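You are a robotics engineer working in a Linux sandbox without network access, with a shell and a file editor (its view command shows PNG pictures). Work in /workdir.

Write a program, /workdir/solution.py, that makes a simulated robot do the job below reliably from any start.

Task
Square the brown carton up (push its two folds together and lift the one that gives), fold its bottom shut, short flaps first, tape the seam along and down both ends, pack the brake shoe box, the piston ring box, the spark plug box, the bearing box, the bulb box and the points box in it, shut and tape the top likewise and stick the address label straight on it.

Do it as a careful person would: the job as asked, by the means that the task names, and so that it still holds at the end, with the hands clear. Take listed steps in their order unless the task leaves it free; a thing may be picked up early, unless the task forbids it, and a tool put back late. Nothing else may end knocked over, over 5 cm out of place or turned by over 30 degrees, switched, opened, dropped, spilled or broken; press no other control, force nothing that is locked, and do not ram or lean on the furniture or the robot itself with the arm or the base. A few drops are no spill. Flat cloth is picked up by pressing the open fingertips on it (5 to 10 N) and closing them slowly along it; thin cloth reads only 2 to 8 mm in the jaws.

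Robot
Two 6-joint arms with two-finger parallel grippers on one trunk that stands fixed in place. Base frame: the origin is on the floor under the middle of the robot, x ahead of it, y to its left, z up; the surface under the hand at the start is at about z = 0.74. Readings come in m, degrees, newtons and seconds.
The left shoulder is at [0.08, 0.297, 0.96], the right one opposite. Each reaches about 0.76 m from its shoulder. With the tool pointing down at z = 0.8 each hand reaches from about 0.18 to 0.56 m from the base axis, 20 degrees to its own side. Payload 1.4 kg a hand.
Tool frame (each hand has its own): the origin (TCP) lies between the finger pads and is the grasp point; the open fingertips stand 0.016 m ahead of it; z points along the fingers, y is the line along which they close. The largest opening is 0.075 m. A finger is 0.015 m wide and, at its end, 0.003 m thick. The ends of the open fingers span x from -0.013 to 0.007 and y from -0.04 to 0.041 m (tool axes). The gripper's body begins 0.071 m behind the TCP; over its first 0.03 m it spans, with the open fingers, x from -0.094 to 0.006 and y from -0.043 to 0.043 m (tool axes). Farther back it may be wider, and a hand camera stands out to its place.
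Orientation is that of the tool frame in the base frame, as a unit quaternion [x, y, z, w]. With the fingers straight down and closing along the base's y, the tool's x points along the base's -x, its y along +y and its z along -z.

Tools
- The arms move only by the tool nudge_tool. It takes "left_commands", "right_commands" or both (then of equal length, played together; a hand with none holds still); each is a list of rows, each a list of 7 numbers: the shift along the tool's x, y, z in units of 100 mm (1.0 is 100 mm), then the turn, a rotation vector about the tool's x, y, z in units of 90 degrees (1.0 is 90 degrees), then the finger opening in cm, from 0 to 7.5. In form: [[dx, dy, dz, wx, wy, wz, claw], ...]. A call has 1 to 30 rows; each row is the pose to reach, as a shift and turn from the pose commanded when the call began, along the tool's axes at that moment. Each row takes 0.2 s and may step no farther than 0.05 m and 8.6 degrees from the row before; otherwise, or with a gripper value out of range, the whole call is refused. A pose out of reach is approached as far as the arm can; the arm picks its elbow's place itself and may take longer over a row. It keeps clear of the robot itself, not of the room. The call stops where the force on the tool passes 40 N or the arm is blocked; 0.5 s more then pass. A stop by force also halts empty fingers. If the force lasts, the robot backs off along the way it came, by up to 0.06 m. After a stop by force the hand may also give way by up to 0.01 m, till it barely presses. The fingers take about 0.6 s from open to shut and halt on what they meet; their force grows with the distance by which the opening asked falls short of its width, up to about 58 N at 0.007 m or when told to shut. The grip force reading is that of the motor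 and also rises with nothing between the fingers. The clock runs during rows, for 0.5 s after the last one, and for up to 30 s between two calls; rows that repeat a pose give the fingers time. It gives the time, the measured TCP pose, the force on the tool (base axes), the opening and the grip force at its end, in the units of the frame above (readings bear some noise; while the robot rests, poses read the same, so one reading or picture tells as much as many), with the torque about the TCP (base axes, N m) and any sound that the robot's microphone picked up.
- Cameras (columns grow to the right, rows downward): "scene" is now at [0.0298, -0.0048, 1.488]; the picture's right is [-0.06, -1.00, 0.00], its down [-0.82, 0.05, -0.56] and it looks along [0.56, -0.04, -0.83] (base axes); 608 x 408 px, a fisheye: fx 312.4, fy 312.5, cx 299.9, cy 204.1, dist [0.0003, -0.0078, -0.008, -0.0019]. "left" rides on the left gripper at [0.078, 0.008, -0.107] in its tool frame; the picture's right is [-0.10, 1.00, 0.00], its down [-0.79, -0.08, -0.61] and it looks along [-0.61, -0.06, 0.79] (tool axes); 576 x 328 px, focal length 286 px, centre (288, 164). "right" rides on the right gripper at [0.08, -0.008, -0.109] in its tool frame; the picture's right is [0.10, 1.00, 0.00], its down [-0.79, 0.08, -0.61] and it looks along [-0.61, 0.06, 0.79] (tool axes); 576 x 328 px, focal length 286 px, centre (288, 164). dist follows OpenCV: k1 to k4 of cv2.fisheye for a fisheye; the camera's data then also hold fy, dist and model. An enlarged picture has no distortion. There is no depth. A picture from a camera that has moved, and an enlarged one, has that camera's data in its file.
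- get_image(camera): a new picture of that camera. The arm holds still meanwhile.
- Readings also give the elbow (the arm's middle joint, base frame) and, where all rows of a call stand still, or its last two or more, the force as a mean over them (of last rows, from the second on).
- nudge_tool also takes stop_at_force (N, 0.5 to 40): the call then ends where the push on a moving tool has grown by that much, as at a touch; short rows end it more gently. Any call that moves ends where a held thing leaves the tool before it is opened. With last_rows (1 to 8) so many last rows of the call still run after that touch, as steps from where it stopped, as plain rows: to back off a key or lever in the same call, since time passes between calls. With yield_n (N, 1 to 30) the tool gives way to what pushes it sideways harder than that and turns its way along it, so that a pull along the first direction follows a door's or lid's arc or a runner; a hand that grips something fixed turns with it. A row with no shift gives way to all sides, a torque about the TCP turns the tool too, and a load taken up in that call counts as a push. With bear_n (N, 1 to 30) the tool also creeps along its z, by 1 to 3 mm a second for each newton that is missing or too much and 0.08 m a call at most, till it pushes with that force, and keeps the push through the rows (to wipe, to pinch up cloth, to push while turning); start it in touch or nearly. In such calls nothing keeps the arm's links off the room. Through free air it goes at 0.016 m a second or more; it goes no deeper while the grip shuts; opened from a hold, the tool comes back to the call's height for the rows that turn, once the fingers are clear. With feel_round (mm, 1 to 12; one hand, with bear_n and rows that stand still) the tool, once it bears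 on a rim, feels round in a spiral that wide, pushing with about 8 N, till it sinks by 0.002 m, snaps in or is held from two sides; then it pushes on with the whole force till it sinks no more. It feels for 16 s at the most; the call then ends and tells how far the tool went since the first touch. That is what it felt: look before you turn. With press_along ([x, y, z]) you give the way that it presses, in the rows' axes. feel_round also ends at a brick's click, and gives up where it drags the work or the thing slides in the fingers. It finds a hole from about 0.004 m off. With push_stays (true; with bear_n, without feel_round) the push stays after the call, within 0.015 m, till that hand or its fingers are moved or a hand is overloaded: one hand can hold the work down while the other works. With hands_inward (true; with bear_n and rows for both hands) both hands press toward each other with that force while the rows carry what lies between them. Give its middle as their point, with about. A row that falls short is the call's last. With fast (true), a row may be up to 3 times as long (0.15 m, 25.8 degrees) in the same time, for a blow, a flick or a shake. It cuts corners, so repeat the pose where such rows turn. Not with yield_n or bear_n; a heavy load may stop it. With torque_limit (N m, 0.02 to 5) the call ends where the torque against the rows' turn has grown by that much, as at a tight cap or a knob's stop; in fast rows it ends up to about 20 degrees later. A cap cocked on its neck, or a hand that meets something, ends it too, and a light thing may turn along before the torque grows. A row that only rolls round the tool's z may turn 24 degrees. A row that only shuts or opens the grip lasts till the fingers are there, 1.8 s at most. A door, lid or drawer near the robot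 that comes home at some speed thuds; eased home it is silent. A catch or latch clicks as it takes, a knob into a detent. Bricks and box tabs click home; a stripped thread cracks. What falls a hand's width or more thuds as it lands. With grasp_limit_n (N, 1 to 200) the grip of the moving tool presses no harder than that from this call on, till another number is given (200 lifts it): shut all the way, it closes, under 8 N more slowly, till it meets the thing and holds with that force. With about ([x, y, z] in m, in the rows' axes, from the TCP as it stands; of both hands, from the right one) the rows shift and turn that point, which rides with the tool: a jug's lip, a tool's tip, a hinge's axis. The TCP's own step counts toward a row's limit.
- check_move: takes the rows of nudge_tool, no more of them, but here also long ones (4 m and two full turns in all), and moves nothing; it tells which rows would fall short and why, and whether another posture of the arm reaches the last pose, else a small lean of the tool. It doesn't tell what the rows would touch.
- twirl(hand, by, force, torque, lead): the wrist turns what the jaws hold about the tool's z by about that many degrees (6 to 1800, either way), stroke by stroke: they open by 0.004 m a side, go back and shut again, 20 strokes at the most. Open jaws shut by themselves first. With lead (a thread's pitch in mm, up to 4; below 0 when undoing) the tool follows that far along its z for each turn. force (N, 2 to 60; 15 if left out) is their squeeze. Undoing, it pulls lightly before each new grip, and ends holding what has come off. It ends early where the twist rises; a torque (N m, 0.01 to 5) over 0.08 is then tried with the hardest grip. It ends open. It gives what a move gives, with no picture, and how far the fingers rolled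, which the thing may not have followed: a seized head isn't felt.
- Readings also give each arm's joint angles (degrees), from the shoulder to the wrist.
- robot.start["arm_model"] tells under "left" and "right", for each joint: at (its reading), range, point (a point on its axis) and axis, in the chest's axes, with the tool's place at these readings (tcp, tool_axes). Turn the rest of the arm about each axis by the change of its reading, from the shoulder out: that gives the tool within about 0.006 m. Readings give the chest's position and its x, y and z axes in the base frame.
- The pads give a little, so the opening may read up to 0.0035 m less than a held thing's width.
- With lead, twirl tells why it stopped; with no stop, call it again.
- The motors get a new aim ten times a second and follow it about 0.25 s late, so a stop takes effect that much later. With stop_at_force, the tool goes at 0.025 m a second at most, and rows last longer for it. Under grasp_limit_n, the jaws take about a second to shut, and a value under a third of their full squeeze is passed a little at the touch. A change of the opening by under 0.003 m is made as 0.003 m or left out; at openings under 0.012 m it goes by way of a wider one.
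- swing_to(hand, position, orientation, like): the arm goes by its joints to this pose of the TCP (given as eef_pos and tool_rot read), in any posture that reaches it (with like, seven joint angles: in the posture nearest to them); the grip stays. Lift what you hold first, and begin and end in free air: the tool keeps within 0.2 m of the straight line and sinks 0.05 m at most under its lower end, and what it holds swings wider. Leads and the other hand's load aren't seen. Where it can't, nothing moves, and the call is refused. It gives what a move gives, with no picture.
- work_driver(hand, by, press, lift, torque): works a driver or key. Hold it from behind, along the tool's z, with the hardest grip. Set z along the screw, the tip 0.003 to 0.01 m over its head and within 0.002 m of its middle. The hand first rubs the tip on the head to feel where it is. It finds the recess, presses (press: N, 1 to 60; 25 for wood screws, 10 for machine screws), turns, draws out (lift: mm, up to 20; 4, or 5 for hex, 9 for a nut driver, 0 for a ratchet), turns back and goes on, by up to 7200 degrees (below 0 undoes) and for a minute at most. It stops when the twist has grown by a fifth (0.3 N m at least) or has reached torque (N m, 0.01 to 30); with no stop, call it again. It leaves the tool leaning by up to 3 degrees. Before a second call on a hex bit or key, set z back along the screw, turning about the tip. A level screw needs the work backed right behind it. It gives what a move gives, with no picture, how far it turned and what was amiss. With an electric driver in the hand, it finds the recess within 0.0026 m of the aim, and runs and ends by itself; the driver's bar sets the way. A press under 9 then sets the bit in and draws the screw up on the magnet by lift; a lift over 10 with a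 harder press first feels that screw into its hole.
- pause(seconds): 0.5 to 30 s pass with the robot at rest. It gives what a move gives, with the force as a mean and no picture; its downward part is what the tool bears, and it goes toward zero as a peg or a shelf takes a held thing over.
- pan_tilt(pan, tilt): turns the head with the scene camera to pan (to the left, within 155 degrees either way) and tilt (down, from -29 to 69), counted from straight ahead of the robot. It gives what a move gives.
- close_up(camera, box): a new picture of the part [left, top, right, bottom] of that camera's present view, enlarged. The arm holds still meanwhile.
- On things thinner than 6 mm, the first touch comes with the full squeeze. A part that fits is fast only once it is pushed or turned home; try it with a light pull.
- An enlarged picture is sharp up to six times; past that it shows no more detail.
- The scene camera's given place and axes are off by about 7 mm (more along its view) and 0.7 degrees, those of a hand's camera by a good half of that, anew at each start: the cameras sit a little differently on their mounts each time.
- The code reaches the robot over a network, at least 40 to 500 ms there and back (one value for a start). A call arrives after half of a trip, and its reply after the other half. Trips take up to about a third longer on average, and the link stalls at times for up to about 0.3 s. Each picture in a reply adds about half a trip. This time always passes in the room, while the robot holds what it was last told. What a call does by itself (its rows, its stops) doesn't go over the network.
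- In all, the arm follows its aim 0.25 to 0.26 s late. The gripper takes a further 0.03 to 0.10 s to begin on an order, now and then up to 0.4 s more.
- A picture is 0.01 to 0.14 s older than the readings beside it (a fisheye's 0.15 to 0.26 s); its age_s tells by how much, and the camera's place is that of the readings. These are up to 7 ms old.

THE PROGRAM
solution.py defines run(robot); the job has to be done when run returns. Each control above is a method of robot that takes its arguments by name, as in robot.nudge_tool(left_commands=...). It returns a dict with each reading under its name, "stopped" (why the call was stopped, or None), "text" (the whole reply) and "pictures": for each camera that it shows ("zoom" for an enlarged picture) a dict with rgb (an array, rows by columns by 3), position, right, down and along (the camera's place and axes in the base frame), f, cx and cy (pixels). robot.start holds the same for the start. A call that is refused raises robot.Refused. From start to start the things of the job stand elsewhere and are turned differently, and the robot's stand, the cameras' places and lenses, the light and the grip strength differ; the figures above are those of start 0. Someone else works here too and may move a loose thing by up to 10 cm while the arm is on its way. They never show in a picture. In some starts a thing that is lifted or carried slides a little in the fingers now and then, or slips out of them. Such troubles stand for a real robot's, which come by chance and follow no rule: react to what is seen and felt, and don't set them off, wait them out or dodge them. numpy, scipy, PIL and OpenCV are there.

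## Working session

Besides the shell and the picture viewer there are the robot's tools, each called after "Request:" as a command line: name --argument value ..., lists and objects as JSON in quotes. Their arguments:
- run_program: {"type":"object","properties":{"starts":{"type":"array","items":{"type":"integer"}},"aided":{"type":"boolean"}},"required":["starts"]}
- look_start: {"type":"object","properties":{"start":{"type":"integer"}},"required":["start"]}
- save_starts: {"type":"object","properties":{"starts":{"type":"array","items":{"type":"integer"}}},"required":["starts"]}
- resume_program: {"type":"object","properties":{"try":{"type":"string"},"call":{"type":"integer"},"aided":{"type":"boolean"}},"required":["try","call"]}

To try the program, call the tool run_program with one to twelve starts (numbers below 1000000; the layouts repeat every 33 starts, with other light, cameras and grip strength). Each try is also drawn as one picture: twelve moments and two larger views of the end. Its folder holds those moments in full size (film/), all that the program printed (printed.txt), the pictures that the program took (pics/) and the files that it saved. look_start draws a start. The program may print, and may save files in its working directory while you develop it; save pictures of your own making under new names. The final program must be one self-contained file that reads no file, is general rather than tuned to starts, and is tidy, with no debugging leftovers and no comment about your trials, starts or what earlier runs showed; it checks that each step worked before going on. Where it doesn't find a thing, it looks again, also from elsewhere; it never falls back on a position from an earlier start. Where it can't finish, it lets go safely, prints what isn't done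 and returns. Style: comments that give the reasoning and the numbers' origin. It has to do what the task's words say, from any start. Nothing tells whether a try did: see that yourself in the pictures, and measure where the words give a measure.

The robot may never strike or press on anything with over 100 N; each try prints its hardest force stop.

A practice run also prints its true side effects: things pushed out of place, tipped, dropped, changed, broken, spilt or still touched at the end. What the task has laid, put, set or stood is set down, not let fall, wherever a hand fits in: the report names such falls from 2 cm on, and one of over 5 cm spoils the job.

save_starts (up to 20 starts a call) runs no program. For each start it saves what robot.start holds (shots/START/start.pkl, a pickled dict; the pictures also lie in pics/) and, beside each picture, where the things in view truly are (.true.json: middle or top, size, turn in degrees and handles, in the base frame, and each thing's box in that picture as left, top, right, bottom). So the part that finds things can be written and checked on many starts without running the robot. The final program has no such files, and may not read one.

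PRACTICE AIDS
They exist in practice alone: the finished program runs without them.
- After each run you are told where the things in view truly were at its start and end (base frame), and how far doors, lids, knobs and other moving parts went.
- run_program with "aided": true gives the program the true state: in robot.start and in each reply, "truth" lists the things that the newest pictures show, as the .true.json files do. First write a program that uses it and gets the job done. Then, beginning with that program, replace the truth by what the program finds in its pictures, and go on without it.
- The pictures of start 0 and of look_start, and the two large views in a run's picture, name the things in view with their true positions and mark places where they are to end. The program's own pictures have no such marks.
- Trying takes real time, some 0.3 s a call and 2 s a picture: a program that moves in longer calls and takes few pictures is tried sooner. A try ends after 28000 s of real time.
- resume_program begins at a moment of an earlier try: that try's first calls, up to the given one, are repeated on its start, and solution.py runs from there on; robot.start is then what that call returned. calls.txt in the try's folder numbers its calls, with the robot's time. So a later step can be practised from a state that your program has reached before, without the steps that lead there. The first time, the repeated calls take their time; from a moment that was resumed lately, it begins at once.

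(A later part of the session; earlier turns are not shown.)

Request:
run_program --starts '[35,37,38,40,43,45,50,56]' --aided true

```text
start 35: the program ran to its end; ended at 446 s after 233 calls; force stops 0; side effects: none; picture: runs/084_start35/film.png
truly, at the start (base frame, m): brown carton middle [0.47, -0.02, 0.742], turned -87.0 degrees; brake shoe box middle [0.732, 0.26, 0.758], turned 60.0 degrees; brown carton inside top [0.425, -0.022, 0.818], turned -87.0 degrees; piston ring box middle [0.749, 0.058, 0.749], turned 79.0 degrees; spark plug box middle [0.492, 0.28, 0.753], turned 49.0 degrees; bearing box middle [0.592, 0.182, 0.751], turned -28.0 degrees; bulb box middle [0.473, 0.189, 0.759], turned 166.0 degrees; points box middle [0.681, 0.402, 0.752], turned -51.0 degrees; address label middle [0.767, -0.427, 0.815], turned -77.0 degrees; brown carton back bottom flap middle [0.387, -0.174, 0.751], turned to 0.0 degrees (shut 90.0, open 0.0); brown carton front bottom flap middle [0.381, -0.024, 0.742], turned to 0.0 degrees (shut 90.0, open 0.0); brown carton left bottom flap middle [0.383, 0.011, 0.748], turned to 0.0 degrees (shut 90.0, open 0.0); brown carton back wall middle [0.476, -0.17, 0.751], turned to 178.0 degrees (shut 90.0, open 0.0); brown carton left wall middle [0.468, 0.015, 0.748], turned to 2.0 degrees (shut 90.0, open 0.0); brown carton back top flap middle [0.565, -0.166, 0.751], turned to 0.0 degrees (shut 90.0, open 0.0); brown carton front top flap middle [0.558, -0.016, 0.742], turned to 0.0 degrees (shut 90.0, open 0.0)
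truly, at the end (base frame, m): brown carton middle [0.47, -0.02, 0.742], turned -87.0 degrees; brake shoe box middle [0.732, 0.26, 0.758], turned 60.0 degrees; brown carton inside top [0.425, -0.022, 0.818], turned -87.0 degrees; piston ring box middle [0.749, 0.058, 0.749], turned 79.0 degrees; spark plug box middle [0.492, 0.28, 0.753], turned 49.0 degrees; bearing box middle [0.592, 0.182, 0.751], turned -28.0 degrees; bulb box middle [0.473, 0.189, 0.759], turned 166.0 degrees; points box middle [0.681, 0.402, 0.752], turned -51.0 degrees; address label middle [0.767, -0.427, 0.815], turned -77.0 degrees; red tape gun middle [0.547, -0.355, 0.769], turned 8.0 degrees; brown carton back wall middle [0.476, -0.17, 0.751], turned to 178.0 degrees (shut 90.0, open 0.0); brown carton back top flap middle [0.565, -0.166, 0.751], turned to 0.0 degrees (shut 90.0, open 0.0); brown carton back bottom flap middle [0.387, -0.174, 0.751], turned to 0.0 degrees (shut 90.0, open 0.0); steel plate middle [0.493, 0.59, 0.753], turned -80.0 degrees; plate rest middle [0.568, 0.59, 0.746], turned -90.0 degrees
truly, parts that move: brown carton back bottom flap turns from 90 (shut) to 0 (open) degrees: 0 at the start, 0 to 0 on the way, 0 at the end; brown carton front bottom flap turns from 90 (shut) to 0 (open) degrees: 0 at the start, 0 to 0 on the way, 0 at the end; brown carton left bottom flap turns from 90 (shut) to 0 (open) degrees: 0 at the start, 0 to 0 on the way, 0 at the end; brown carton back wall turns from 90 (shut) to 0 (open) degrees: 178 at the start, 178 to 178 on the way, 178 at the end; brown carton left wall turns from 90 (shut) to 0 (open) degrees: 2 at the start, 2 to 2 on the way, 2 at the end; brown carton back top flap turns from 90 (shut) to 0 (open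) degrees: 0 at the start, 0 to 0 on the way, 0 at the end; brown carton front top flap turns from 90 (shut) to 0 (open) degrees: 0 at the start, 0 to 0 on the way, 0 at the end; brown carton left top flap turns from 90 (shut) to 0 (open) degrees: 0 at the start, 0 to 0 on the way, 0 at the end
the fingertips were not seen often enough; trying again
the fingertips were not seen often enough; trying again
the fingertips were not seen often enough; trying again
Stopped: the fingertips were not seen often enough. Not done: looking over the table, making room, squaring the carton, standing it on its top, folding the short bottom flaps, folding the long bottom flaps, taping the bottom, laying the carton down, standing it upright, packing the boxes, folding the short top flaps, folding the long top flaps, taping the top, sticking on the label, putting the tape gun back
calls 233 t 446.2 real 551

start 37: the program ran to its end; ended at 1049 s after 519 calls; force stops 0; side effects: none; picture: runs/084_start37/film.png
truly, at the start (base frame, m): brake shoe box middle [0.725, 0.493, 0.758], turned 98.0 degrees; brown carton inside top [0.483, 0.155, 0.818], turned -90.0 degrees; piston ring box middle [0.717, 0.002, 0.749], turned 22.0 degrees; spark plug box middle [0.578, 0.334, 0.753], turned 83.0 degrees; bearing box middle [0.688, 0.346, 0.751], turned -96.0 degrees; bulb box middle [0.42, 0.503, 0.759], turned -20.0 degrees; points box middle [0.414, 0.425, 0.752], turned 125.0 degrees; address label middle [0.643, -0.325, 0.815], turned -90.0 degrees; brown carton left bottom flap middle [0.443, 0.19, 0.748], turned to 0.0 degrees (shut 90.0, open 0.0); brown carton back bottom flap middle [0.439, 0.005, 0.751], turned to 0.0 degrees (shut 90.0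, open 0.0); brown carton front bottom flap middle [0.439, 0.155, 0.742], turned to 0.0 degrees (shut 90.0, open 0.0); brown carton right bottom flap middle [0.443, -0.03, 0.744], turned to -0.0 degrees (shut 90.0, open 0.0); brown carton left wall middle [0.528, 0.19, 0.748], turned to 2.0 degrees (shut 90.0, open 0.0); brown carton back wall middle [0.528, 0.005, 0.751], turned to 178.0 degrees (shut 90.0, open 0.0); brown carton left top flap middle [0.613, 0.19, 0.748], turned to 0.0 degrees (shut 90.0, open 0.0); brown carton front top flap middle [0.617, 0.155, 0.742], turned to 0.0 degrees (shut 90.0, open 0.0)
truly, at the end (base frame, m): brown carton middle [0.472, 0.14, 0.742], turned -90.0 degrees; brake shoe box middle [0.725, 0.493, 0.758], turned 98.0 degrees; brown carton inside top [0.427, 0.14, 0.819], turned -90.0 degrees; piston ring box middle [0.51, 0.544, 0.749], turned -62.0 degrees; spark plug box middle [0.519, 0.477, 0.753], turned 13.0 degrees; bearing box middle [0.688, 0.346, 0.751], turned -96.0 degrees; bulb box middle [0.42, 0.503, 0.759], turned -20.0 degrees; points box middle [0.414, 0.425, 0.752], turned 125.0 degrees; address label middle [0.643, -0.325, 0.815], turned -90.0 degrees; red tape gun middle [0.562, -0.198, 0.769], turned 5.0 degrees; label feeder middle [0.669, -0.325, 0.777], turned -90.0 degrees
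truly, parts that move: brown carton left bottom flap turns from 90 (shut) to 0 (open) degrees: 0 at the start, 0 to 0.4 on the way, 0.4 at the end; brown carton back bottom flap turns from 90 (shut) to 0 (open) degrees: 0 at the start, 0 to 0.4 on the way, 0.3 at the end; brown carton front bottom flap turns from 90 (shut) to 0 (open) degrees: 0 at the start, 0 to 0.2 on the way, 0 at the end; brown carton right bottom flap turns from 90 (shut) to 0 (open) degrees: -0 at the start, -0 to 0.3 on the way, 0 at the end; brown carton left wall turns from 90 (shut) to 0 (open) degrees: 2 at the start, 2 to 2 on the way, 2 at the end; brown carton back wall turns from 90 (shut) to 0 (open) degrees: 178 at the start, 178 to 178 on the way, 178 at the end; brown carton left top flap turns from 90 (shut) to 0 (open) degrees: 0 at the start, 0 to 0.4 on the way, 0.4 at the end; brown carton front top flap turns from 90 (shut) to 0 (open) degrees: 0 at the start, 0 to 0.1 on the way, 0 at the end
the carton is not square; trying again
the carton is not square; trying again
the carton is not square; trying again
Stopped: the carton is not square. Not done: squaring the carton, standing it on its top, folding the short bottom flaps, folding the long bottom flaps, taping the bottom, laying the carton down, standing it upright, packing the boxes, folding the short top flaps, folding the long top flaps, taping the top, sticking on the label, putting the tape gun back
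calls 519 t 1049.4 real 1267

start 38: the program ran to its end; ended at 664 s after 290 calls; force stops 0; side effects: none; picture: runs/084_start38/film.png
truly, at the start (base frame, m): brake shoe box middle [0.629, 0.398, 0.758], turned 78.0 degrees; brown carton inside top [0.438, 0.046, 0.818], turned -111.0 degrees; piston ring box middle [0.698, 0.112, 0.749], turned 132.0 degrees; spark plug box middle [0.458, 0.372, 0.753], turned 19.0 degrees; bearing box middle [0.36, 0.402, 0.751], turned -19.0 degrees; bulb box middle [0.34, 0.277, 0.759], turned -109.0 degrees; points box middle [0.635, 0.245, 0.752], turned 132.0 degrees; address label middle [0.598, -0.497, 0.815], turned -92.0 degrees; brown carton back bottom flap middle [0.343, -0.079, 0.751], turned to 0.0 degrees (shut 90.0, open 0.0); brown carton front bottom flap middle [0.397, 0.061, 0.742], turned to 0.0 degrees (shut 90.0, open 0.0); brown carton back wall middle [0.426, -0.11, 0.751], turned to 178.0 degrees (shut 90.0, open 0.0); brown carton left bottom flap middle [0.413, 0.093, 0.748], turned to 0.0 degrees (shut 90.0, open 0.0); brown carton left wall middle [0.492, 0.062, 0.748], turned to 2.0 degrees (shut 90.0, open 0.0); brown carton back top flap middle [0.509, -0.142, 0.751], turned to 0.0 degrees (shut 90.0, open 0.0); brown carton front top flap middle [0.562, -0.002, 0.742], turned to 0.0 degrees (shut 90.0, open 0.0); brown carton left top flap middle [0.571, 0.032, 0.748], turned to 0.0 degrees (shut 90.0, open 0.0)
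truly, at the end (base frame, m): brown carton middle [0.257, 0.014, 0.866], turned -45.0 degrees; brake shoe box middle [0.629, 0.398, 0.758], turned 78.0 degrees; brown carton inside top [0.311, 0.068, 0.911], turned -45.0 degrees; piston ring box middle [0.351, 0.316, 0.749], turned -107.0 degrees; spark plug box middle [0.458, 0.372, 0.753], turned 19.0 degrees; bearing box middle [0.36, 0.402, 0.751], turned -19.0 degrees; bulb box middle [0.44, 0.449, 0.759], turned -153.0 degrees; points box middle [0.635, 0.245, 0.752], turned 132.0 degrees; address label middle [0.598, -0.497, 0.815], turned -92.0 degrees; brown carton right bottom flap middle [0.406, -0.037, 0.951], turned to -1.4 degrees (shut 90.0, open 0.0); red tape gun middle [0.493, -0.323, 0.769], turned 1.0 degrees; brown carton right wall middle [0.406, -0.036, 0.866], turned to 67.7 degrees (shut 90.0, open 0.0); brown carton back bottom flap middle [0.395, 0.07, 0.955], turned to 7.0 degrees (shut 90.0, open 0.0); brown carton left bottom flap middle [0.249, 0.123, 0.951], turned to 1.1 degrees (shut 90.0, open 0.0); brown carton front bottom flap middle [0.257, 0.014, 0.955], turned to -0.2 degrees (shut 90.0, open 0.0); steel plate middle [0.443, 0.59, 0.753], turned -80.0 degrees
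truly, parts that move: brown carton back bottom flap turns from 90 (shut) to 0 (open) degrees: 0 at the start, -0.5 to 17.8 on the way, 7 at the end; brown carton front bottom flap turns from 90 (shut) to 0 (open) degrees: 0 at the start, -0.3 to 0.4 on the way, -0.2 at the end; brown carton back wall turns from 90 (shut) to 0 (open) degrees: 178 at the start, 45 to 178 on the way, 112.3 at the end; brown carton left bottom flap turns from 90 (shut) to 0 (open) degrees: 0 at the start, -0.4 to 1.1 on the way, 1.1 at the end; brown carton left wall turns from 90 (shut) to 0 (open) degrees: 2 at the start, 2 to 135 on the way, 67.7 at the end; brown carton back top flap turns from 90 (shut) to 0 (open) degrees: 0 at the start, -0.3 to 10.4 on the way, 10.4 at the end; brown carton front top flap turns from 90 (shut) to 0 (open) degrees: 0 at the start, -0.2 to 0.9 on the way, 0.3 at the end; brown carton left top flap turns from 90 (shut) to 0 (open) degrees: 0 at the start, -0.8 to 0.6 on the way, 0.6 at the end
a short flap has not stayed down; trying again
a pose was out of reach; trying again
a short flap has not stayed down; trying again
Stopped: a short flap has not stayed down. Not done: folding the short bottom flaps, folding the long bottom flaps, taping the bottom, laying the carton down, standing it upright, packing the boxes, folding the short top flaps, folding the long top flaps, taping the top, sticking on the label, putting the tape gun back
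calls 290 t 663.8 real 861

start 40: the program ran to its end; ended at 532 s after 286 calls; force stops 0; side effects: pk carton is still touched; picture: runs/084_start40/film.png
truly, at the start (base frame, m): brown carton middle [0.491, -0.001, 0.742], turned -92.0 degrees; brake shoe box middle [0.67, 0.36, 0.758], turned 144.0 degrees; brown carton inside top [0.446, 0.0, 0.818], turned -92.0 degrees; piston ring box middle [0.435, 0.284, 0.749], turned 30.0 degrees; spark plug box middle [0.415, 0.168, 0.753], turned -40.0 degrees; bearing box middle [0.543, 0.404, 0.751], turned 94.0 degrees; bulb box middle [0.456, 0.389, 0.759], turned -78.0 degrees; points box middle [0.672, 0.2, 0.752], turned -51.0 degrees; address label middle [0.652, -0.493, 0.815], turned -95.0 degrees; brown carton left bottom flap middle [0.407, 0.037, 0.748], turned to 0.0 degrees (shut 90.0, open 0.0); brown carton back bottom flap middle [0.398, -0.148, 0.751], turned to 0.0 degrees (shut 90.0, open 0.0); brown carton front bottom flap middle [0.402, 0.002, 0.742], turned to 0.0 degrees (shut 90.0, open 0.0); brown carton left wall middle [0.492, 0.034, 0.748], turned to 2.0 degrees (shut 90.0, open 0.0); brown carton back wall middle [0.486, -0.151, 0.751], turned to 178.0 degrees (shut 90.0, open 0.0); brown carton left top flap middle [0.576, 0.032, 0.748], turned to 0.0 degrees (shut 90.0, open 0.0); brown carton front top flap middle [0.579, -0.003, 0.742], turned to 0.0 degrees (shut 90.0, open 0.0)
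truly, at the end (base frame, m): brown carton middle [0.252, -0.005, 0.847], turned -39.0 degrees; brake shoe box middle [0.67, 0.36, 0.758], turned 144.0 degrees; brown carton inside top [0.288, 0.056, 0.901], turned -39.0 degrees; piston ring box middle [0.394, 0.374, 0.749], turned 15.0 degrees; spark plug box middle [0.402, 0.466, 0.753], turned 29.0 degrees; bearing box middle [0.543, 0.404, 0.751], turned 94.0 degrees; bulb box middle [0.456, 0.389, 0.759], turned -78.0 degrees; points box middle [0.418, 0.302, 0.752], turned 14.0 degrees; address label middle [0.652, -0.493, 0.815], turned -95.0 degrees; brown carton right bottom flap middle [0.38, -0.033, 0.965], turned to -0.3 degrees (shut 90.0, open 0.0); brown carton right wall middle [0.4, -0.033, 0.883], turned to 70.1 degrees (shut 90.0, open 0.0); brown carton back bottom flap middle [0.356, 0.077, 0.964], turned to 1.4 degrees (shut 90.0, open 0.0); red tape gun middle [0.586, -0.334, 0.769], turned 10.0 degrees; steel plate middle [0.493, 0.59, 0.753], turned -80.0 degrees; brown carton back wall middle [0.378, 0.078, 0.877], turned to 109.9 degrees (shut 90.0, open 0.0); brown carton right top flap middle [0.421, -0.034, 0.801], turned to -1.4 degrees (shut 90.0, open 0.0)
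truly, parts that move: brown carton left bottom flap turns from 90 (shut) to 0 (open) degrees: 0 at the start, 0 to 2.4 on the way, 0.8 at the end; brown carton back bottom flap turns from 90 (shut) to 0 (open) degrees: 0 at the start, -0.4 to 12.1 on the way, 1.4 at the end; brown carton front bottom flap turns from 90 (shut) to 0 (open) degrees: 0 at the start, 0 to 0.8 on the way, 0.1 at the end; brown carton left wall turns from 90 (shut) to 0 (open) degrees: 2 at the start, 2 to 135 on the way, 78.3 at the end; brown carton back wall turns from 90 (shut) to 0 (open) degrees: 178 at the start, 45 to 178 on the way, 109.9 at the end; brown carton left top flap turns from 90 (shut) to 0 (open) degrees: 0 at the start, -1.4 to 0.3 on the way, -0.8 at the end; brown carton front top flap turns from 90 (shut) to 0 (open) degrees: 0 at the start, 0 to 0.3 on the way, 0.3 at the end; brown carton back top flap turns from 90 (shut) to 0 (open) degrees: 0 at the start, -0.2 to 12.3 on the way, 4.4 at the end
the piston ring box is not in the hand; trying again
the carton is not to be seen; trying again
the carton is not to be seen; trying again
the carton is not to be seen; trying again
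Stopped: the carton is not to be seen. Not done: folding the short bottom flaps, folding the long bottom flaps, taping the bottom, laying the carton down, standing it upright, packing the boxes, folding the short top flaps, folding the long top flaps, taping the top, sticking on the label, putting the tape gun back
calls 286 t 532.3 real 900

start 43: the program ran to its end; ended at 1699 s after 806 calls; force stops 0; side effects: none; picture: runs/084_start43/film.png
truly, at the start (base frame, m): brown carton middle [0.464, 0.086, 0.742], turned -99.0 degrees; brake shoe box middle [0.387, 0.326, 0.758], turned -57.0 degrees; brown carton inside top [0.42, 0.093, 0.818], turned -99.0 degrees; piston ring box middle [0.558, 0.271, 0.749], turned 4.0 degrees; spark plug box middle [0.695, 0.276, 0.753], turned -90.0 degrees; bearing box middle [0.673, 0.413, 0.751], turned 94.0 degrees; bulb box middle [0.442, 0.528, 0.759], turned 35.0 degrees; points box middle [0.514, 0.413, 0.752], turned -67.0 degrees; address label middle [0.692, -0.375, 0.815], turned -90.0 degrees; brown carton back bottom flap middle [0.354, -0.048, 0.751], turned to 0.0 degrees (shut 90.0, open 0.0); brown carton left bottom flap middle [0.386, 0.134, 0.748], turned to 0.0 degrees (shut 90.0, open 0.0); brown carton back wall middle [0.442, -0.062, 0.751], turned to 178.0 degrees (shut 90.0, open 0.0); brown carton left wall middle [0.47, 0.121, 0.748], turned to 2.0 degrees (shut 90.0, open 0.0); brown carton front bottom flap middle [0.377, 0.1, 0.742], turned to 0.0 degrees (shut 90.0, open 0.0); brown carton back top flap middle [0.529, -0.075, 0.751], turned to 0.0 degrees (shut 90.0, open 0.0); brown carton left top flap middle [0.554, 0.108, 0.748], turned to 0.0 degrees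 (shut 90.0, open 0.0)
truly, at the end (base frame, m): brown carton middle [0.429, 0.094, 0.742], turned -87.0 degrees; brake shoe box middle [0.396, 0.403, 0.758], turned 32.0 degrees; brown carton inside top [0.385, 0.092, 0.818], turned -87.0 degrees; piston ring box middle [0.568, 0.295, 0.749], turned -8.0 degrees; spark plug box middle [0.695, 0.276, 0.753], turned -90.0 degrees; bearing box middle [0.673, 0.413, 0.751], turned 94.0 degrees; bulb box middle [0.442, 0.528, 0.759], turned 35.0 degrees; points box middle [0.505, 0.419, 0.752], turned 18.0 degrees; address label middle [0.692, -0.375, 0.815], turned -90.0 degrees; red tape gun middle [0.501, -0.255, 0.769], turned -6.0 degrees; label feeder middle [0.718, -0.375, 0.777], turned -90.0 degrees
truly, parts that move: brown carton back bottom flap turns from 90 (shut) to 0 (open) degrees: 0 at the start, -0.4 to 0.4 on the way, 0.2 at the end; brown carton left bottom flap turns from 90 (shut) to 0 (open) degrees: 0 at the start, 0 to 0.4 on the way, 0.1 at the end; brown carton back wall turns from 90 (shut) to 0 (open) degrees: 178 at the start, 178 to 178 on the way, 178 at the end; brown carton left wall turns from 90 (shut) to 0 (open) degrees: 2 at the start, 2 to 2 on the way, 2 at the end; brown carton front bottom flap turns from 90 (shut) to 0 (open) degrees: 0 at the start, 0 to 0.3 on the way, 0.1 at the end; brown carton back top flap turns from 90 (shut) to 0 (open) degrees: 0 at the start, -0.2 to 0.4 on the way, 0.3 at the end; brown carton left top flap turns from 90 (shut) to 0 (open) degrees: 0 at the start, 0 to 0.4 on the way, 0.2 at the end; brown carton front top flap turns from 90 (shut) to 0 (open) degrees: 0 at the start, -0.1 to 0.2 on the way, 0.1 at the end
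the carton is not square; trying again
the carton is not square; trying again
the carton is not square; trying again
Stopped: the carton is not square. Not done: squaring the carton, standing it on its top, folding the short bottom flaps, folding the long bottom flaps, taping the bottom, laying the carton down, standing it upright, packing the boxes, folding the short top flaps, folding the long top flaps, taping the top, sticking on the label, putting the tape gun back
calls 806 t 1699.1 real 1941

start 45: the program ran to its end; ended at 1404 s after 567 calls; force stops 0; side effects: none; picture: runs/084_start45/film.png
truly, at the start (base frame, m): brake shoe box middle [0.701, 0.342, 0.758], turned -92.0 degrees; brown carton inside top [0.457, 0.102, 0.818], turned -110.0 degrees; piston ring box middle [0.329, 0.297, 0.749], turned 8.0 degrees; spark plug box middle [0.437, 0.347, 0.753], turned -145.0 degrees; bearing box middle [0.548, 0.272, 0.751], turned -22.0 degrees; bulb box middle [0.441, 0.262, 0.759], turned -177.0 degrees; points box middle [0.664, 0.02, 0.752], turned -126.0 degrees; address label middle [0.586, -0.444, 0.815], turned -97.0 degrees; brown carton back bottom flap middle [0.365, -0.024, 0.751], turned to 0.0 degrees (shut 90.0, open 0.0); brown carton left bottom flap middle [0.431, 0.149, 0.748], turned to 0.0 degrees (shut 90.0, open 0.0); brown carton back wall middle [0.448, -0.054, 0.751], turned to 178.0 degrees (shut 90.0, open 0.0); brown carton front bottom flap middle [0.416, 0.117, 0.742], turned to 0.0 degrees (shut 90.0, open 0.0); brown carton left wall middle [0.511, 0.12, 0.748], turned to 2.0 degrees (shut 90.0, open 0.0); brown carton back top flap middle [0.532, -0.085, 0.751], turned to 0.0 degrees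 (shut 90.0, open 0.0); brown carton left top flap middle [0.591, 0.09, 0.748], turned to 0.0 degrees (shut 90.0, open 0.0); red tape gun middle [0.499, -0.273, 0.769], turned 6.0 degrees
truly, at the end (base frame, m): brown carton middle [0.424, 0.084, 0.742], turned -92.0 degrees; brake shoe box middle [0.701, 0.342, 0.758], turned -92.0 degrees; brown carton inside top [0.379, 0.086, 0.818], turned -92.0 degrees; piston ring box middle [0.424, 0.424, 0.749], turned 104.0 degrees; spark plug box middle [0.37, 0.348, 0.753], turned 179.0 degrees; bearing box middle [0.507, 0.424, 0.751], turned 12.0 degrees; bulb box middle [0.366, 0.501, 0.759], turned -152.0 degrees; points box middle [0.5, 0.491, 0.752], turned 12.0 degrees; address label middle [0.586, -0.444, 0.815], turned -97.0 degrees; red tape gun middle [0.499, -0.273, 0.769], turned 6.0 degrees; label feeder middle [0.612, -0.448, 0.777], turned -97.0 degrees
truly, parts that move: brown carton back bottom flap turns from 90 (shut) to 0 (open) degrees: 0 at the start, -0.4 to 0.2 on the way, -0.2 at the end; brown carton left bottom flap turns from 90 (shut) to 0 (open) degrees: 0 at the start, -0.7 to 0.3 on the way, 0 at the end; brown carton back wall turns from 90 (shut) to 0 (open) degrees: 178 at the start, 178 to 178 on the way, 178 at the end; brown carton front bottom flap turns from 90 (shut) to 0 (open) degrees: 0 at the start, 0 to 0.5 on the way, 0 at the end; brown carton left wall turns from 90 (shut) to 0 (open) degrees: 2 at the start, 2 to 2 on the way, 2 at the end; brown carton back top flap turns from 90 (shut) to 0 (open) degrees: 0 at the start, -0.2 to 0.3 on the way, 0.1 at the end; brown carton left top flap turns from 90 (shut) to 0 (open) degrees: 0 at the start, -0.6 to 0.3 on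 the way, -0 at the end; brown carton front top flap turns from 90 (shut) to 0 (open) degrees: 0 at the start, 0 to 0.6 on the way, 0.3 at the end
the carton is not square; trying again
the carton is not square; trying again
the carton is not square; trying again
Stopped: the carton is not square. Not done: squaring the carton, standing it on its top, folding the short bottom flaps, folding the long bottom flaps, taping the bottom, laying the carton down, standing it upright, packing the boxes, folding the short top flaps, folding the long top flaps, taping the top, sticking on the label, putting the tape gun back
calls 567 t 1403.7 real 1501

start 50: the program ran to its end; ended at 1165 s after 535 calls; force stops 0; side effects: none; picture: runs/084_start50/film.png
truly, at the start (base frame, m): brown carton middle [0.528, 0.105, 0.742], turned -90.0 degrees; brake shoe box middle [0.647, 0.413, 0.758], turned 80.0 degrees; brown carton inside top [0.483, 0.105, 0.818], turned -90.0 degrees; piston ring box middle [0.58, 0.277, 0.749], turned -112.0 degrees; spark plug box middle [0.748, 0.395, 0.753], turned 109.0 degrees; bearing box middle [0.477, 0.321, 0.751], turned 9.0 degrees; bulb box middle [0.397, 0.301, 0.759], turned -64.0 degrees; points box middle [0.398, 0.459, 0.752], turned -26.0 degrees; address label middle [0.643, -0.375, 0.815], turned -90.0 degrees; brown carton back bottom flap middle [0.439, -0.045, 0.751], turned to 0.0 degrees (shut 90.0, open 0.0); brown carton right bottom flap middle [0.443, -0.08, 0.744], turned to -0.0 degrees (shut 90.0, open 0.0); brown carton front bottom flap middle [0.439, 0.105, 0.742], turned to 0.0 degrees (shut 90.0, open 0.0); brown carton left bottom flap middle [0.443, 0.14, 0.748], turned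 to 0.0 degrees (shut 90.0, open 0.0); brown carton back wall middle [0.528, -0.045, 0.751], turned to 178.0 degrees (shut 90.0, open 0.0); brown carton left wall middle [0.528, 0.14, 0.748], turned to 2.0 degrees (shut 90.0, open 0.0); brown carton back top flap middle [0.617, -0.045, 0.751], turned to 0.0 degrees (shut 90.0, open 0.0)
truly, at the end (base frame, m): brown carton middle [0.464, 0.084, 0.742], turned -95.0 degrees; brake shoe box middle [0.647, 0.414, 0.758], turned 79.0 degrees; brown carton inside top [0.419, 0.087, 0.818], turned -95.0 degrees; piston ring box middle [0.464, 0.511, 0.749], turned -61.0 degrees; spark plug box middle [0.748, 0.395, 0.753], turned 109.0 degrees; bearing box middle [0.405, 0.377, 0.751], turned -165.0 degrees; bulb box middle [0.492, 0.448, 0.759], turned 11.0 degrees; points box middle [0.398, 0.459, 0.752], turned -26.0 degrees; address label middle [0.643, -0.375, 0.815], turned -90.0 degrees; red tape gun middle [0.562, -0.248, 0.769], turned 5.0 degrees; label feeder middle [0.669, -0.375, 0.777], turned -90.0 degrees
truly, parts that move: brown carton back bottom flap turns from 90 (shut) to 0 (open) degrees: 0 at the start, -0.1 to 0.4 on the way, 0.3 at the end; brown carton right bottom flap turns from 90 (shut) to 0 (open) degrees: -0 at the start, -0 to 0.3 on the way, 0.1 at the end; brown carton front bottom flap turns from 90 (shut) to 0 (open) degrees: 0 at the start, 0 to 0.2 on the way, 0.2 at the end; brown carton left bottom flap turns from 90 (shut) to 0 (open) degrees: 0 at the start, 0 to 0.4 on the way, 0.2 at the end; brown carton back wall turns from 90 (shut) to 0 (open) degrees: 178 at the start, 178 to 178 on the way, 178 at the end; brown carton left wall turns from 90 (shut) to 0 (open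) degrees: 2 at the start, 2 to 2 on the way, 2 at the end; brown carton back top flap turns from 90 (shut) to 0 (open) degrees: 0 at the start, 0 to 0.4 on the way, 0.4 at the end; brown carton left top flap turns from 90 (shut) to 0 (open) degrees: 0 at the start, 0 to 0.4 on the way, 0.1 at the end
the carton is not square; trying again
the carton is not square; trying again
the carton is not square; trying again
Stopped: the carton is not square. Not done: squaring the carton, standing it on its top, folding the short bottom flaps, folding the long bottom flaps, taping the bottom, laying the carton down, standing it upright, packing the boxes, folding the short top flaps, folding the long top flaps, taping the top, sticking on the label, putting the tape gun back
calls 535 t 1164.5 real 1358

start 56: the program ran to its end; ended at 1588 s after 805 calls; force stops 0; side effects: none; picture: runs/084_start56/film.png
truly, at the start (base frame, m): brown carton middle [0.364, -0.021, 0.742], turned -66.0 degrees; brake shoe box middle [0.528, 0.284, 0.758], turned -68.0 degrees; brown carton inside top [0.323, -0.04, 0.818], turned -66.0 degrees; piston ring box middle [0.589, 0.019, 0.749], turned 91.0 degrees; spark plug box middle [0.338, 0.355, 0.753], turned 114.0 degrees; bearing box middle [0.624, -0.1, 0.751], turned 37.0 degrees; bulb box middle [0.646, 0.292, 0.759], turned -71.0 degrees; points box middle [0.591, 0.106, 0.752], turned -120.0 degrees; address label middle [0.53, -0.531, 0.815], turned -88.0 degrees; brown carton back bottom flap middle [0.345, -0.194, 0.751], turned to 0.0 degrees (shut 90.0, open 0.0); brown carton left wall middle [0.349, 0.011, 0.748], turned to 2.0 degrees (shut 90.0, open 0.0); brown carton left top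 flap middle [0.426, 0.046, 0.748], turned to 0.0 degrees (shut 90.0, open 0.0); brown carton left bottom flap middle [0.272, -0.024, 0.748], turned to 0.0 degrees (shut 90.0, open 0.0); brown carton front bottom flap middle [0.283, -0.058, 0.742], turned to 0.0 degrees (shut 90.0, open 0.0); brown carton back wall middle [0.426, -0.158, 0.751], turned to 178.0 degrees (shut 90.0, open 0.0); brown carton front top flap middle [0.445, 0.016, 0.742], turned to 0.0 degrees (shut 90.0, open 0.0)
truly, at the end (base frame, m): brown carton middle [0.388, 0.105, 0.792], turned 16.0 degrees; brake shoe box middle [0.444, 0.03, 0.764], turned 110.0 degrees; brown carton inside top [0.409, 0.031, 0.748], turned 16.0 degrees; piston ring box middle [0.421, 0.005, 0.814], turned 106.0 degrees; spark plug box middle [0.495, 0.036, 0.76], turned -81.0 degrees; bulb box middle [0.396, 0.002, 0.765], turned -73.0 degrees; points box middle [0.347, -0.015, 0.759], turned -63.0 degrees; address label middle [0.414, 0.003, 0.845], turned -76.0 degrees; red tape gun middle [0.439, -0.383, 0.769], turned 6.0 degrees; brown carton back top flap middle [0.426, -0.005, 0.843], turned to 90.2 degrees (shut 90.0, open 0.0); steel plate middle [0.543, 0.54, 0.753], turned -60.0 degrees; plate rest middle [0.468, 0.54, 0.746], turned -90.0 degrees; steel plate middle [0.393, 0.54, 0.753], turned -80.0 degrees; label feeder middle [0.556, -0.53, 0.777], turned -88.0 degrees; brown carton back wall middle [0.437, -0.041, 0.792], turned to 92.5 degrees (shut 90.0, open 0.0)
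truly, parts that move: brown carton back bottom flap turns from 90 (shut) to 0 (open) degrees: 0 at the start, -1.5 to 90.3 on the way, 90 at the end; brown carton left wall turns from 90 (shut) to 0 (open) degrees: 2 at the start, 2 to 135 on the way, 87.5 at the end; brown carton left top flap turns from 90 (shut) to 0 (open) degrees: 0 at the start, -0.6 to 152.3 on the way, 90 at the end; brown carton left bottom flap turns from 90 (shut) to 0 (open) degrees: 0 at the start, -0.3 to 155.9 on the way, 89.7 at the end; brown carton front bottom flap turns from 90 (shut) to 0 (open) degrees: 0 at the start, -1.5 to 90.4 on the way, 90 at the end; brown carton back wall turns from 90 (shut) to 0 (open) degrees: 178 at the start, 45 to 178 on the way, 92.5 at the end; brown carton front top flap turns from 90 (shut) to 0 (open) degrees: 0 at the start, -0.6 to 90.3 on the way, 90.2 at the end; brown carton back top flap turns from 90 (shut) to 0 (open) degrees: 0 at the start, -0.7 to 90.3 on the way, 90.2 at the end
Done.
calls 805 t 1588.2 real 2343
```

```bash
cd /workdir; sed -n 1,125p src/h_carton.py; cat dev/l; tail -32 dev/wrap.py | cut -c1-220
```

```text
# ----------------------------------------------------------------------------------------- carton

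def between(start, end, t):
    """A carton part of the way to the place of another."""
    return replace(start, centre=lerp(start.centre, end.centre, t),
                   yaw=start.yaw + t * (end.yaw - start.yaw))


def both(bench, goal, stages):
    """Paths for both arms, from goal(side, *stage) for each stage; side is 1 for the left."""
    return {arm: [goal(arm.side, *stage) for stage in stages] for arm in bench.arms}


def drag_flat(bench, target):
    """Slide the flat carton under the fingertips of both hands."""
    start = bench.carton

    def goal(side, t, above, force=0):
        tube = between(start, target, t)
        return Goal(tube.at(0, 0.115 * side - 0.075, TABLE + 0.009 + above),
                    tube.axes @ rot(Y, -12) @ rot(X, -20 * side) @ DOWN, 0, -force * Z)

    bench.approach({arm: goal(arm.side, 0, 0.05) for arm in bench.arms})
    bench.rig.move(both(bench, goal, [(0, 0), (0, 0, 3.5), (0.5, 0, 3.5), (1, 0, 3.5)]), step=0.01)
    for arm in bench.arms:
        arm.correct([X, Y], gain=1)  # the hands lag under the table's friction
    bench.rig.move(both(bench, goal, [(1, 0, 3.5)] * 3 + [(1, 0), (1, 0.06)]), step=0.015)
    bench.rest()
    bench.see_carton(between(start, target, 1), start)


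def lift_fold(bench, deeper):
    """Push the two folds together and lift the right one, on until the carton leans over as far
    as its creases go. They spring back by about 45 degrees; the longer they are held, the less.

    The left fingertips stand on the table at the left fold. The right hand hooks the other: its
    inner finger lies on the top wall, and as it leans, the outer one reaches down past the edge.
    Flat, the carton is a straight strut that gives only to a push on its upper layer, 3.5 mm
    thick. With the jaws 20 mm apart, a lean of 6.5 degrees gives 2.3 mm; deeper adds to that.
    """
    rig, tube, left, right = bench.rig, bench.carton, bench.left, bench.right
    flat = tube.rise < 8
    start, jaws = (2, 0.02) if flat else (tube.rise, 0.04)

    def hands(angle, inward=0, down=0, gap=0.0):
        away = np.interp(angle, (105, 130), (0, 1))  # the left wall leans out over the left hand
        foot = Goal(tube.at(0, LONG + gap + 0.1 * away, TABLE - 0.003 + 0.055 * away),
                    tube.axes @ rot(X, -np.interp(angle, (45, 100), (42, 58))) @ DOWN, 0,
                    -inward * tube.axes[:, 1])
        axes = tube.axes @ rot(X, np.interp(angle, (12, 38, 90), (6.5 + deeper, 15, 25))) @ DOWN
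        inner = tube.at(0, jaws - gap - LONG - FOLD * cos(angle), TABLE + 2 * CARD + FOLD * sin(angle))
        return foot, Goal(inner - jaws / 2 * axes[:, 1], axes, jaws, tube.axes @ vec(0, inward, -down))

    def move(stages, **options):
        paths = zip(*(hands(*stage) for stage in stages))
        rig.move(dict(zip(bench.arms, map(list, paths))), **options)

    def pushing(angle):
        """The push never aims above the left fold, or the light carton would tip up."""
        angles = (10, 38, 55, 90, 110, 135)
        return (angle, np.interp(angle, angles, (9, 9, 7, 3, 1.5, 0)),
                np.interp(angle, angles, (2, 3, 4.5, 6, 6.5, 7)))

    def gives():
        move([(2, 0, 3.5, jaws / 2)], hold=1)
        move([(2, 5, 3.5), (2, 13, 2), (2, 13, 0)], step=0.003, hold=1)
        span = norm(left.tip - right.tip)
        if span < 2 * LONG + FOLD - jaws / 2 - 0.02:  # the finger has slid over the fold
            return False
        stages = [(12, 13, 0.9), (25, 12, 1.9), (38, 10, 2.3)]  # along the line between the folds
        move(stages, step=0.006, hold=1)
        if norm(left.tip - right.tip) < span - 0.005:  # 12 mm if it opened, none if it only tipped
            return True
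        move(stages[1::-1] + [(2, 3)], step=0.01)
        return False

    outside = hands(start, gap=jaws / 2)
    bench.approach({arm: goal.moved(0.04 * Z) for arm, goal in zip(bench.arms, outside)})
    rig.move(dict(zip(bench.arms, outside)), step=0.012)
    if not flat or gives():
        move([pushing(angle) for angle in np.linspace(45 if flat else start, 135, 12)], step=0.008)
        rig.pause(4 if start < 70 else 15)
        rig.move({right: [hands(angle, gap=gap)[1].moved(gap * Z) for angle, gap in
                          ((135, 0), (120, 0.005), (100, 0.015), (75, 0.025), (75, 0.06))]}, step=0.012)
        bench.carton = replace(tube, rise=88)
    else:
        rig.move({arm: Goal(arm.tip + 0.05 * Z, arm.aim.axes) for arm in bench.arms}, step=0.012)
    bench.rest()
    bench.see_carton(bench.carton, tube)


def square(bench):
    bench.see_carton()
    for deeper in (0, 3, -2.5, 6, 0):
        for _ in range(3):
            if bench.carton.rise < 8 and shifted(bench.carton, squaring_place(bench), 0.015, 6):
                drag_flat(bench, squaring_place(bench))
        if bench.carton.rise < 84:
            lift_fold(bench, deeper)
    if bench.carton.rise < 84:
        raise Trouble("the carton is not square")


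def pinches(bench, arm, start, end, wall, aside):
    """How easily, and with what tool axes, a hand can push on a wall all along the way."""
    towards, tilt, roll = grid(range(-60, 61, 15), range(35, 80, 10), range(-180, 180, 20))
    ease = np.full(len(tilt), np.inf)
    for t in (0, 0.5, 1):
        carton = between(start, end, t)
        point, normal = on_wall(carton, wall, aside)
        # The hand turns by half as much as the carton.
        axes = tilted(bearing(-normal) + towards + (0.5 - t) * (end.yaw - start.yaw) / 2, tilt, roll)
        things = bench.things(bench.carton) + carton.blocks()
        alive = ease > 0
        ease[alive] = np.minimum(ease[alive], bench.ease(arm, point + 0.007 * normal, axes[alive],
                                                         things, 0))
        if t == 0:
            first = axes
    # Fingers that point at the wall hold by their tips; their backs are slippery.
    merit = np.minimum(ease, 1.2) + 0.7 * cos(towards) * sin(tilt) - 0.0005 * abs(roll)
    return ease[merit.argmax()], first[merit.argmax()]


def on_wall(carton, wall, aside=0.0):
    """Where fingertips touch a wall, so far anticlockwise of its middle, and its outer normal."""
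#!/bin/bash
# l RUN [FROMCALL [TOCALL]]: compact log
d=$(ls -d /workdir/runs/$1*|head -1); awk -v a=${2:-0} -v b=${3:-99999} '$1>=a && $1<=b' $d/log.txt | sed 's/(the readings are from.*//; s/ rw=.*//; s/ [flrb]bf=[0-9]*//g; s/ o0\.[0-9]//g; s/  */ /g; s/\[ /[/g; s/ \]/]/g' | if [ -z "$T" ]; then sed 's/| T.*//'; else cat; fi | cut -c1-${W:-170}
    def g(*a, **k):
        note('>', name, *[x for x in a[1:] if isinstance(x, (str, bool))]); D.trace, was = name in TRACE, D.trace
        try: return f(*a, **k)
        finally: D.trace = was
    globals()[name] = g
for _n in 'calibrate shift_box carry_box turn_box take_box pack_box drag_flat fold_short_flaps lift_fold lay_label slide tumble break_long_flaps press_long_flaps take_gun move_gun lay_tape take_label'.split(): traced(_n)
if TRIES:
    _att=Bench.attempt
    Bench.attempt=lambda s,a,*x,**k:_att(s,a,*x,tries=TRIES)
def staged(k, what, step):
    def g(b):
        if k < FIRST: return
        pickle.dump((D.n, snapshot(b)), open('ck%02d.pkl' % k, 'ab'))
        if k >= LAST: raise SystemExit
        note('=====', k, what, 'real %.0f' % (time.time() - T0))
        if k == 1: note('mount', b.eyes.mount * [1e3, 1e3, 1e3, 1, 1, 1], [(a.offsets, a.shift * 1e3) for a in b.arms], b.eyes.edge, b.eyes.wall, b.spot, [(f.centre[:2], f.half[:2]) for f in b.fixtures[1:]])
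        return globals().get(step.__name__, step)(b)
    return what, g
T0 = time.time(); STEPS = tuple(staged(k, *s) for k, s in enumerate(STEPS))
_init = Bench.__init__
def init(s, robot):
    _init(s, robot); D.bench = s
    if STATE:
        D.n, st = pickle.loads(zlib.decompress(base64.b64decode(STATE)))
        for k, o in parts_of(s).items(): vars(o).update(thaw(st[k]))
        s.eyes.pan = None; s.eyes.turn(0)
Bench.__init__ = init
_run = run
def run(robot):
    try: _run(Proxy(robot))
    except SystemExit: pass
    finally: note('END real %.0f' % (time.time() - T0)); _print('calls', D.n, 't', D.t, 'real %.0f' % (time.time() - T0))
```

```bash
cd /workdir; grep -n "===== 2" runs/084_start50/log.txt; T=1 W=200 dev/l 084_start50 | awk '/===== 2/{f=1} f' | grep -v "settle\|travel" | head -42; ls old; git -C /workdir log --oneline 2>/dev/null | head
```

```text
100:120  195.1 ===== 2 squaring the carton real 302
191:226  454.0 ===== 2 squaring the carton real 589
278:326  687.4 ===== 2 squaring the carton real 843
363:423  910.2 ===== 2 squaring the carton real 1082
120 195.1 ===== 2 squaring the carton real 302
121 195.1 carton Tube [0.533 0.101 0.5 4.] T[0.528 0.105 0.742] y0 t0 
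121 195.1 > drag_flat
123 201.4 l [0.532 0.142 0.8] e[0 1 1] r1 r [0.535 -0.09 0.8] e[0 -1 1] r1 | T[0.528 0.105 0.742] y0 t0 
124 201.4 carton Tube [0.533 0.101 0.5 4.] T[0.528 0.105 0.742] y0 t0 
125 205.4 l [0.494 0.181 0.752] e[16 -10 3] r3 F4 r [0.511 -0.047 0.757] e[33 -8 8] r6 F4 | T[0.491 0.14 0.742] y5 t0 
126 207.9 l [0.461 0.196 0.797] e[-17 5 -12] r1 r [0.464 -0.031 0.794] e[-14 7 -15] r1 | T[0.474 0.156 0.742] y1 t0 
128 212.4 carton Tube [0.477 0.151 1.25 4.] T[0.474 0.156 0.742] y1 t0 
128 212.4 > lift_fold
130 218.3 l [0.477 0.275 0.779] e[2 2 2] r1 r [0.484 -0.11 0.792] e[1 -1 0] r1 o19.9 | T[0.474 0.156 0.742] y1 t0 
131 219.4 l [0.474 0.273 0.776] e[0 0 -1] r1 r [0.482 -0.11 0.791] e[-1 -1 -1] r0 o19.9 | T[0.474 0.156 0.742] y1 t0 
132 219.4 carton Tube [0.478 0.153 1. 4.5] T[0.474 0.156 0.742] y1 t0 
133 221.2 l [0.475 0.273 0.742] e[0 0 5] r1 r [0.485 -0.108 0.759] e[2 1 7] r1 o19.9 | T[0.474 0.156 0.742] y1 t0 
134 222.4 l [0.475 0.273 0.742] e[0 0 5] r1 r [0.482 -0.109 0.75] e[-1 -1 -2] r1 F4 o19.9 | T[0.475 0.156 0.746] y0 t2 
135 224.9 l [0.476 0.257 0.743] e[1 -6 6] r1 F13 r [0.48 -0.092 0.752] e[-3 7 0] r2 F13 o20.9 | T[0.476 0.154 0.746] y0 t2 
136 229.2 l [0.467 0.215 0.756] e[-8 -48 19] r9 F10 r [0.471 -0.011 0.833] e[-11 56 -4] r9 F10 o19.9 | T[0.47 0.095 0.742] y2 t0 
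138 239.7 l [0.468 0.356 0.781] e[-4 -7 -11] r5 r [0.46 0.132 0.801] e[-17 -24 -48] r7 F7 o19.9 | T[0.47 0.095 0.742] y2 t0 
140 250.4 r [0.478 -0.045 0.937] e[-4 3 -11] r1 o19.9 | T[0.47 0.095 0.742] y2 t0 
142 255.1 carton Tube [0.475 0.09 2.25 4.] T[0.47 0.095 0.742] y2 t0 
142 255.1 > drag_flat
144 261.0 l [0.473 0.13 0.801] e[0 0 2] r1 r [0.485 -0.101 0.802] e[3 -1 3] r1 | T[0.47 0.095 0.742] y2 t0 
145 262.1 l [0.473 0.13 0.798] e[0 0 -1] r1 r [0.482 -0.1 0.799] e[0 0 0] r1 | T[0.47 0.095 0.742] y2 t0 
146 262.1 carton Tube [0.475 0.09 2.25 3.5] T[0.47 0.095 0.742] y2 t0 
147 266.1 l [0.479 0.181 0.752] e[1 -11 3] r2 F4 r [0.485 -0.05 0.756] e[7 -12 7] r2 F4 | T[0.475 0.144 0.742] y1 t0 
148 268.5 l [0.47 0.196 0.798] e[-8 5 -11] r1 r [0.464 -0.03 0.794] e[-14 8 -15] r1 | T[0.478 0.161 0.742] y-6 t0 
150 273.0 carton Tube [0.481 0.157 -5. 4.] T[0.478 0.161 0.742] y-6 t0 
150 273.0 > lift_fold
152 279.1 l [0.493 0.28 0.779] e[1 2 2] r1 r [0.456 -0.104 0.792] e[-2 -1 0] r0 o19.9 | T[0.478 0.161 0.742] y-6 t0 
153 280.2 l [0.491 0.278 0.776] e[-1 1 -1] r1 r [0.46 -0.103 0.792] e[1 0 0] r1 o19.9 | T[0.478 0.161 0.742] y-6 t0 
154 280.2 carton Tube [0.482 0.157 -5. 4.] T[0.478 0.161 0.742] y-6 t0 
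155 282.1 l [0.492 0.276 0.742] e[0 -1 5] r1 r [0.462 -0.1 0.757] e[4 2 5] r1 o19.9 | T[0.478 0.161 0.742] y-6 t0 
156 283.3 l [0.492 0.277 0.742] e[0 -1 5] r1 r [0.46 -0.102 0.75] e[2 1 -2] r1 F4 o19.9 | T[0.479 0.16 0.746] y-6 t2 
157 285.8 l [0.493 0.261 0.743] e[2 -7 6] r1 F13 r [0.461 -0.087 0.752] e[2 6 0] r1 F13 o21.1 | T[0.479 0.158 0.746] y-6 t2 
158 290.1 l [0.493 0.262 0.743] e[2 -6 6] r1 F10 r [0.455 -0.081 0.814] e[-7 -20 -23] r5 F10 o21.3 | T[0.477 0.16 0.764] y-7 t8 
159 293.1 l [0.493 0.264 0.743] e[2 -4 6] r1 F3 r [0.463 -0.08 0.757] e[4 13 5] r2 F3 o19.9 | T[0.478 0.158 0.745] y-7 t2 
160 294.8 l [0.489 0.259 0.78] e[-4 -5 -13] r1 r [0.459 -0.08 0.793] e[-3 0 -13] r2 o19.9 | T[0.474 0.148 0.742] y-6 t0 
162 299.3 carton Tube [0.477 0.143 -5.25 4.] T[0.474 0.148 0.742] y-6 t0 
162 299.3 > lift_fold
164 305.4 l [0.49 0.266 0.779] e[2 1 2] r1 r [0.454 -0.117 0.795] e[1 -1 2] r1 o19.9 | T[0.474 0.148 0.742] y-6 t0 
165 306.5 l [0.488 0.264 0.776] e[0 0 -1] r1 r [0.455 -0.116 0.795] e[2 0 2] r1 o19.9 | T[0.474 0.148 0.742] y-6 t0 
166 307.5 l [0.488 0.264 0.776] e[0 0 -1] r1 r [0.454 -0.116 0.793] e[1 0 0] r1 o19.9 | T[0.474 0.148 0.742] y-6 t0 
167 307.5 carton Tube [0.477 0.145 -5. 3.5] T[0.474 0.148 0.742] y-6 t0 
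src7
x_exp1.py
x_exp2.py
```

```bash
cd /workdir; ls runs/083_start2 | grep -v "^o[0-9]" | head -20; ls -la old/src7 | head -4; ls -t dev/*.py | head -5; grep -c "def lift_fold" dev/last*.py runs/083_start2/*.py 2>/dev/null
```

```text
calls.txt
ck00.pkl
ck01.pkl
ck02.pkl
ck03.pkl
eyes.pkl
film
film.png
log.txt
pics
printed.txt
solution.py
total 124
drwxr-xr-x 2 agent agent  4096 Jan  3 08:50 .
drwxr-xr-x 3 agent agent  4096 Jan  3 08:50 ..
-rw-r--r-- 1 agent agent  3847 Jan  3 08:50 a_base.py
dev/dry.py
dev/q.py
dev/wrap.py
dev/plan.py
dev/redo.py
dev/last.py:0
dev/last_.py:0
runs/083_start2/solution.py:1
```

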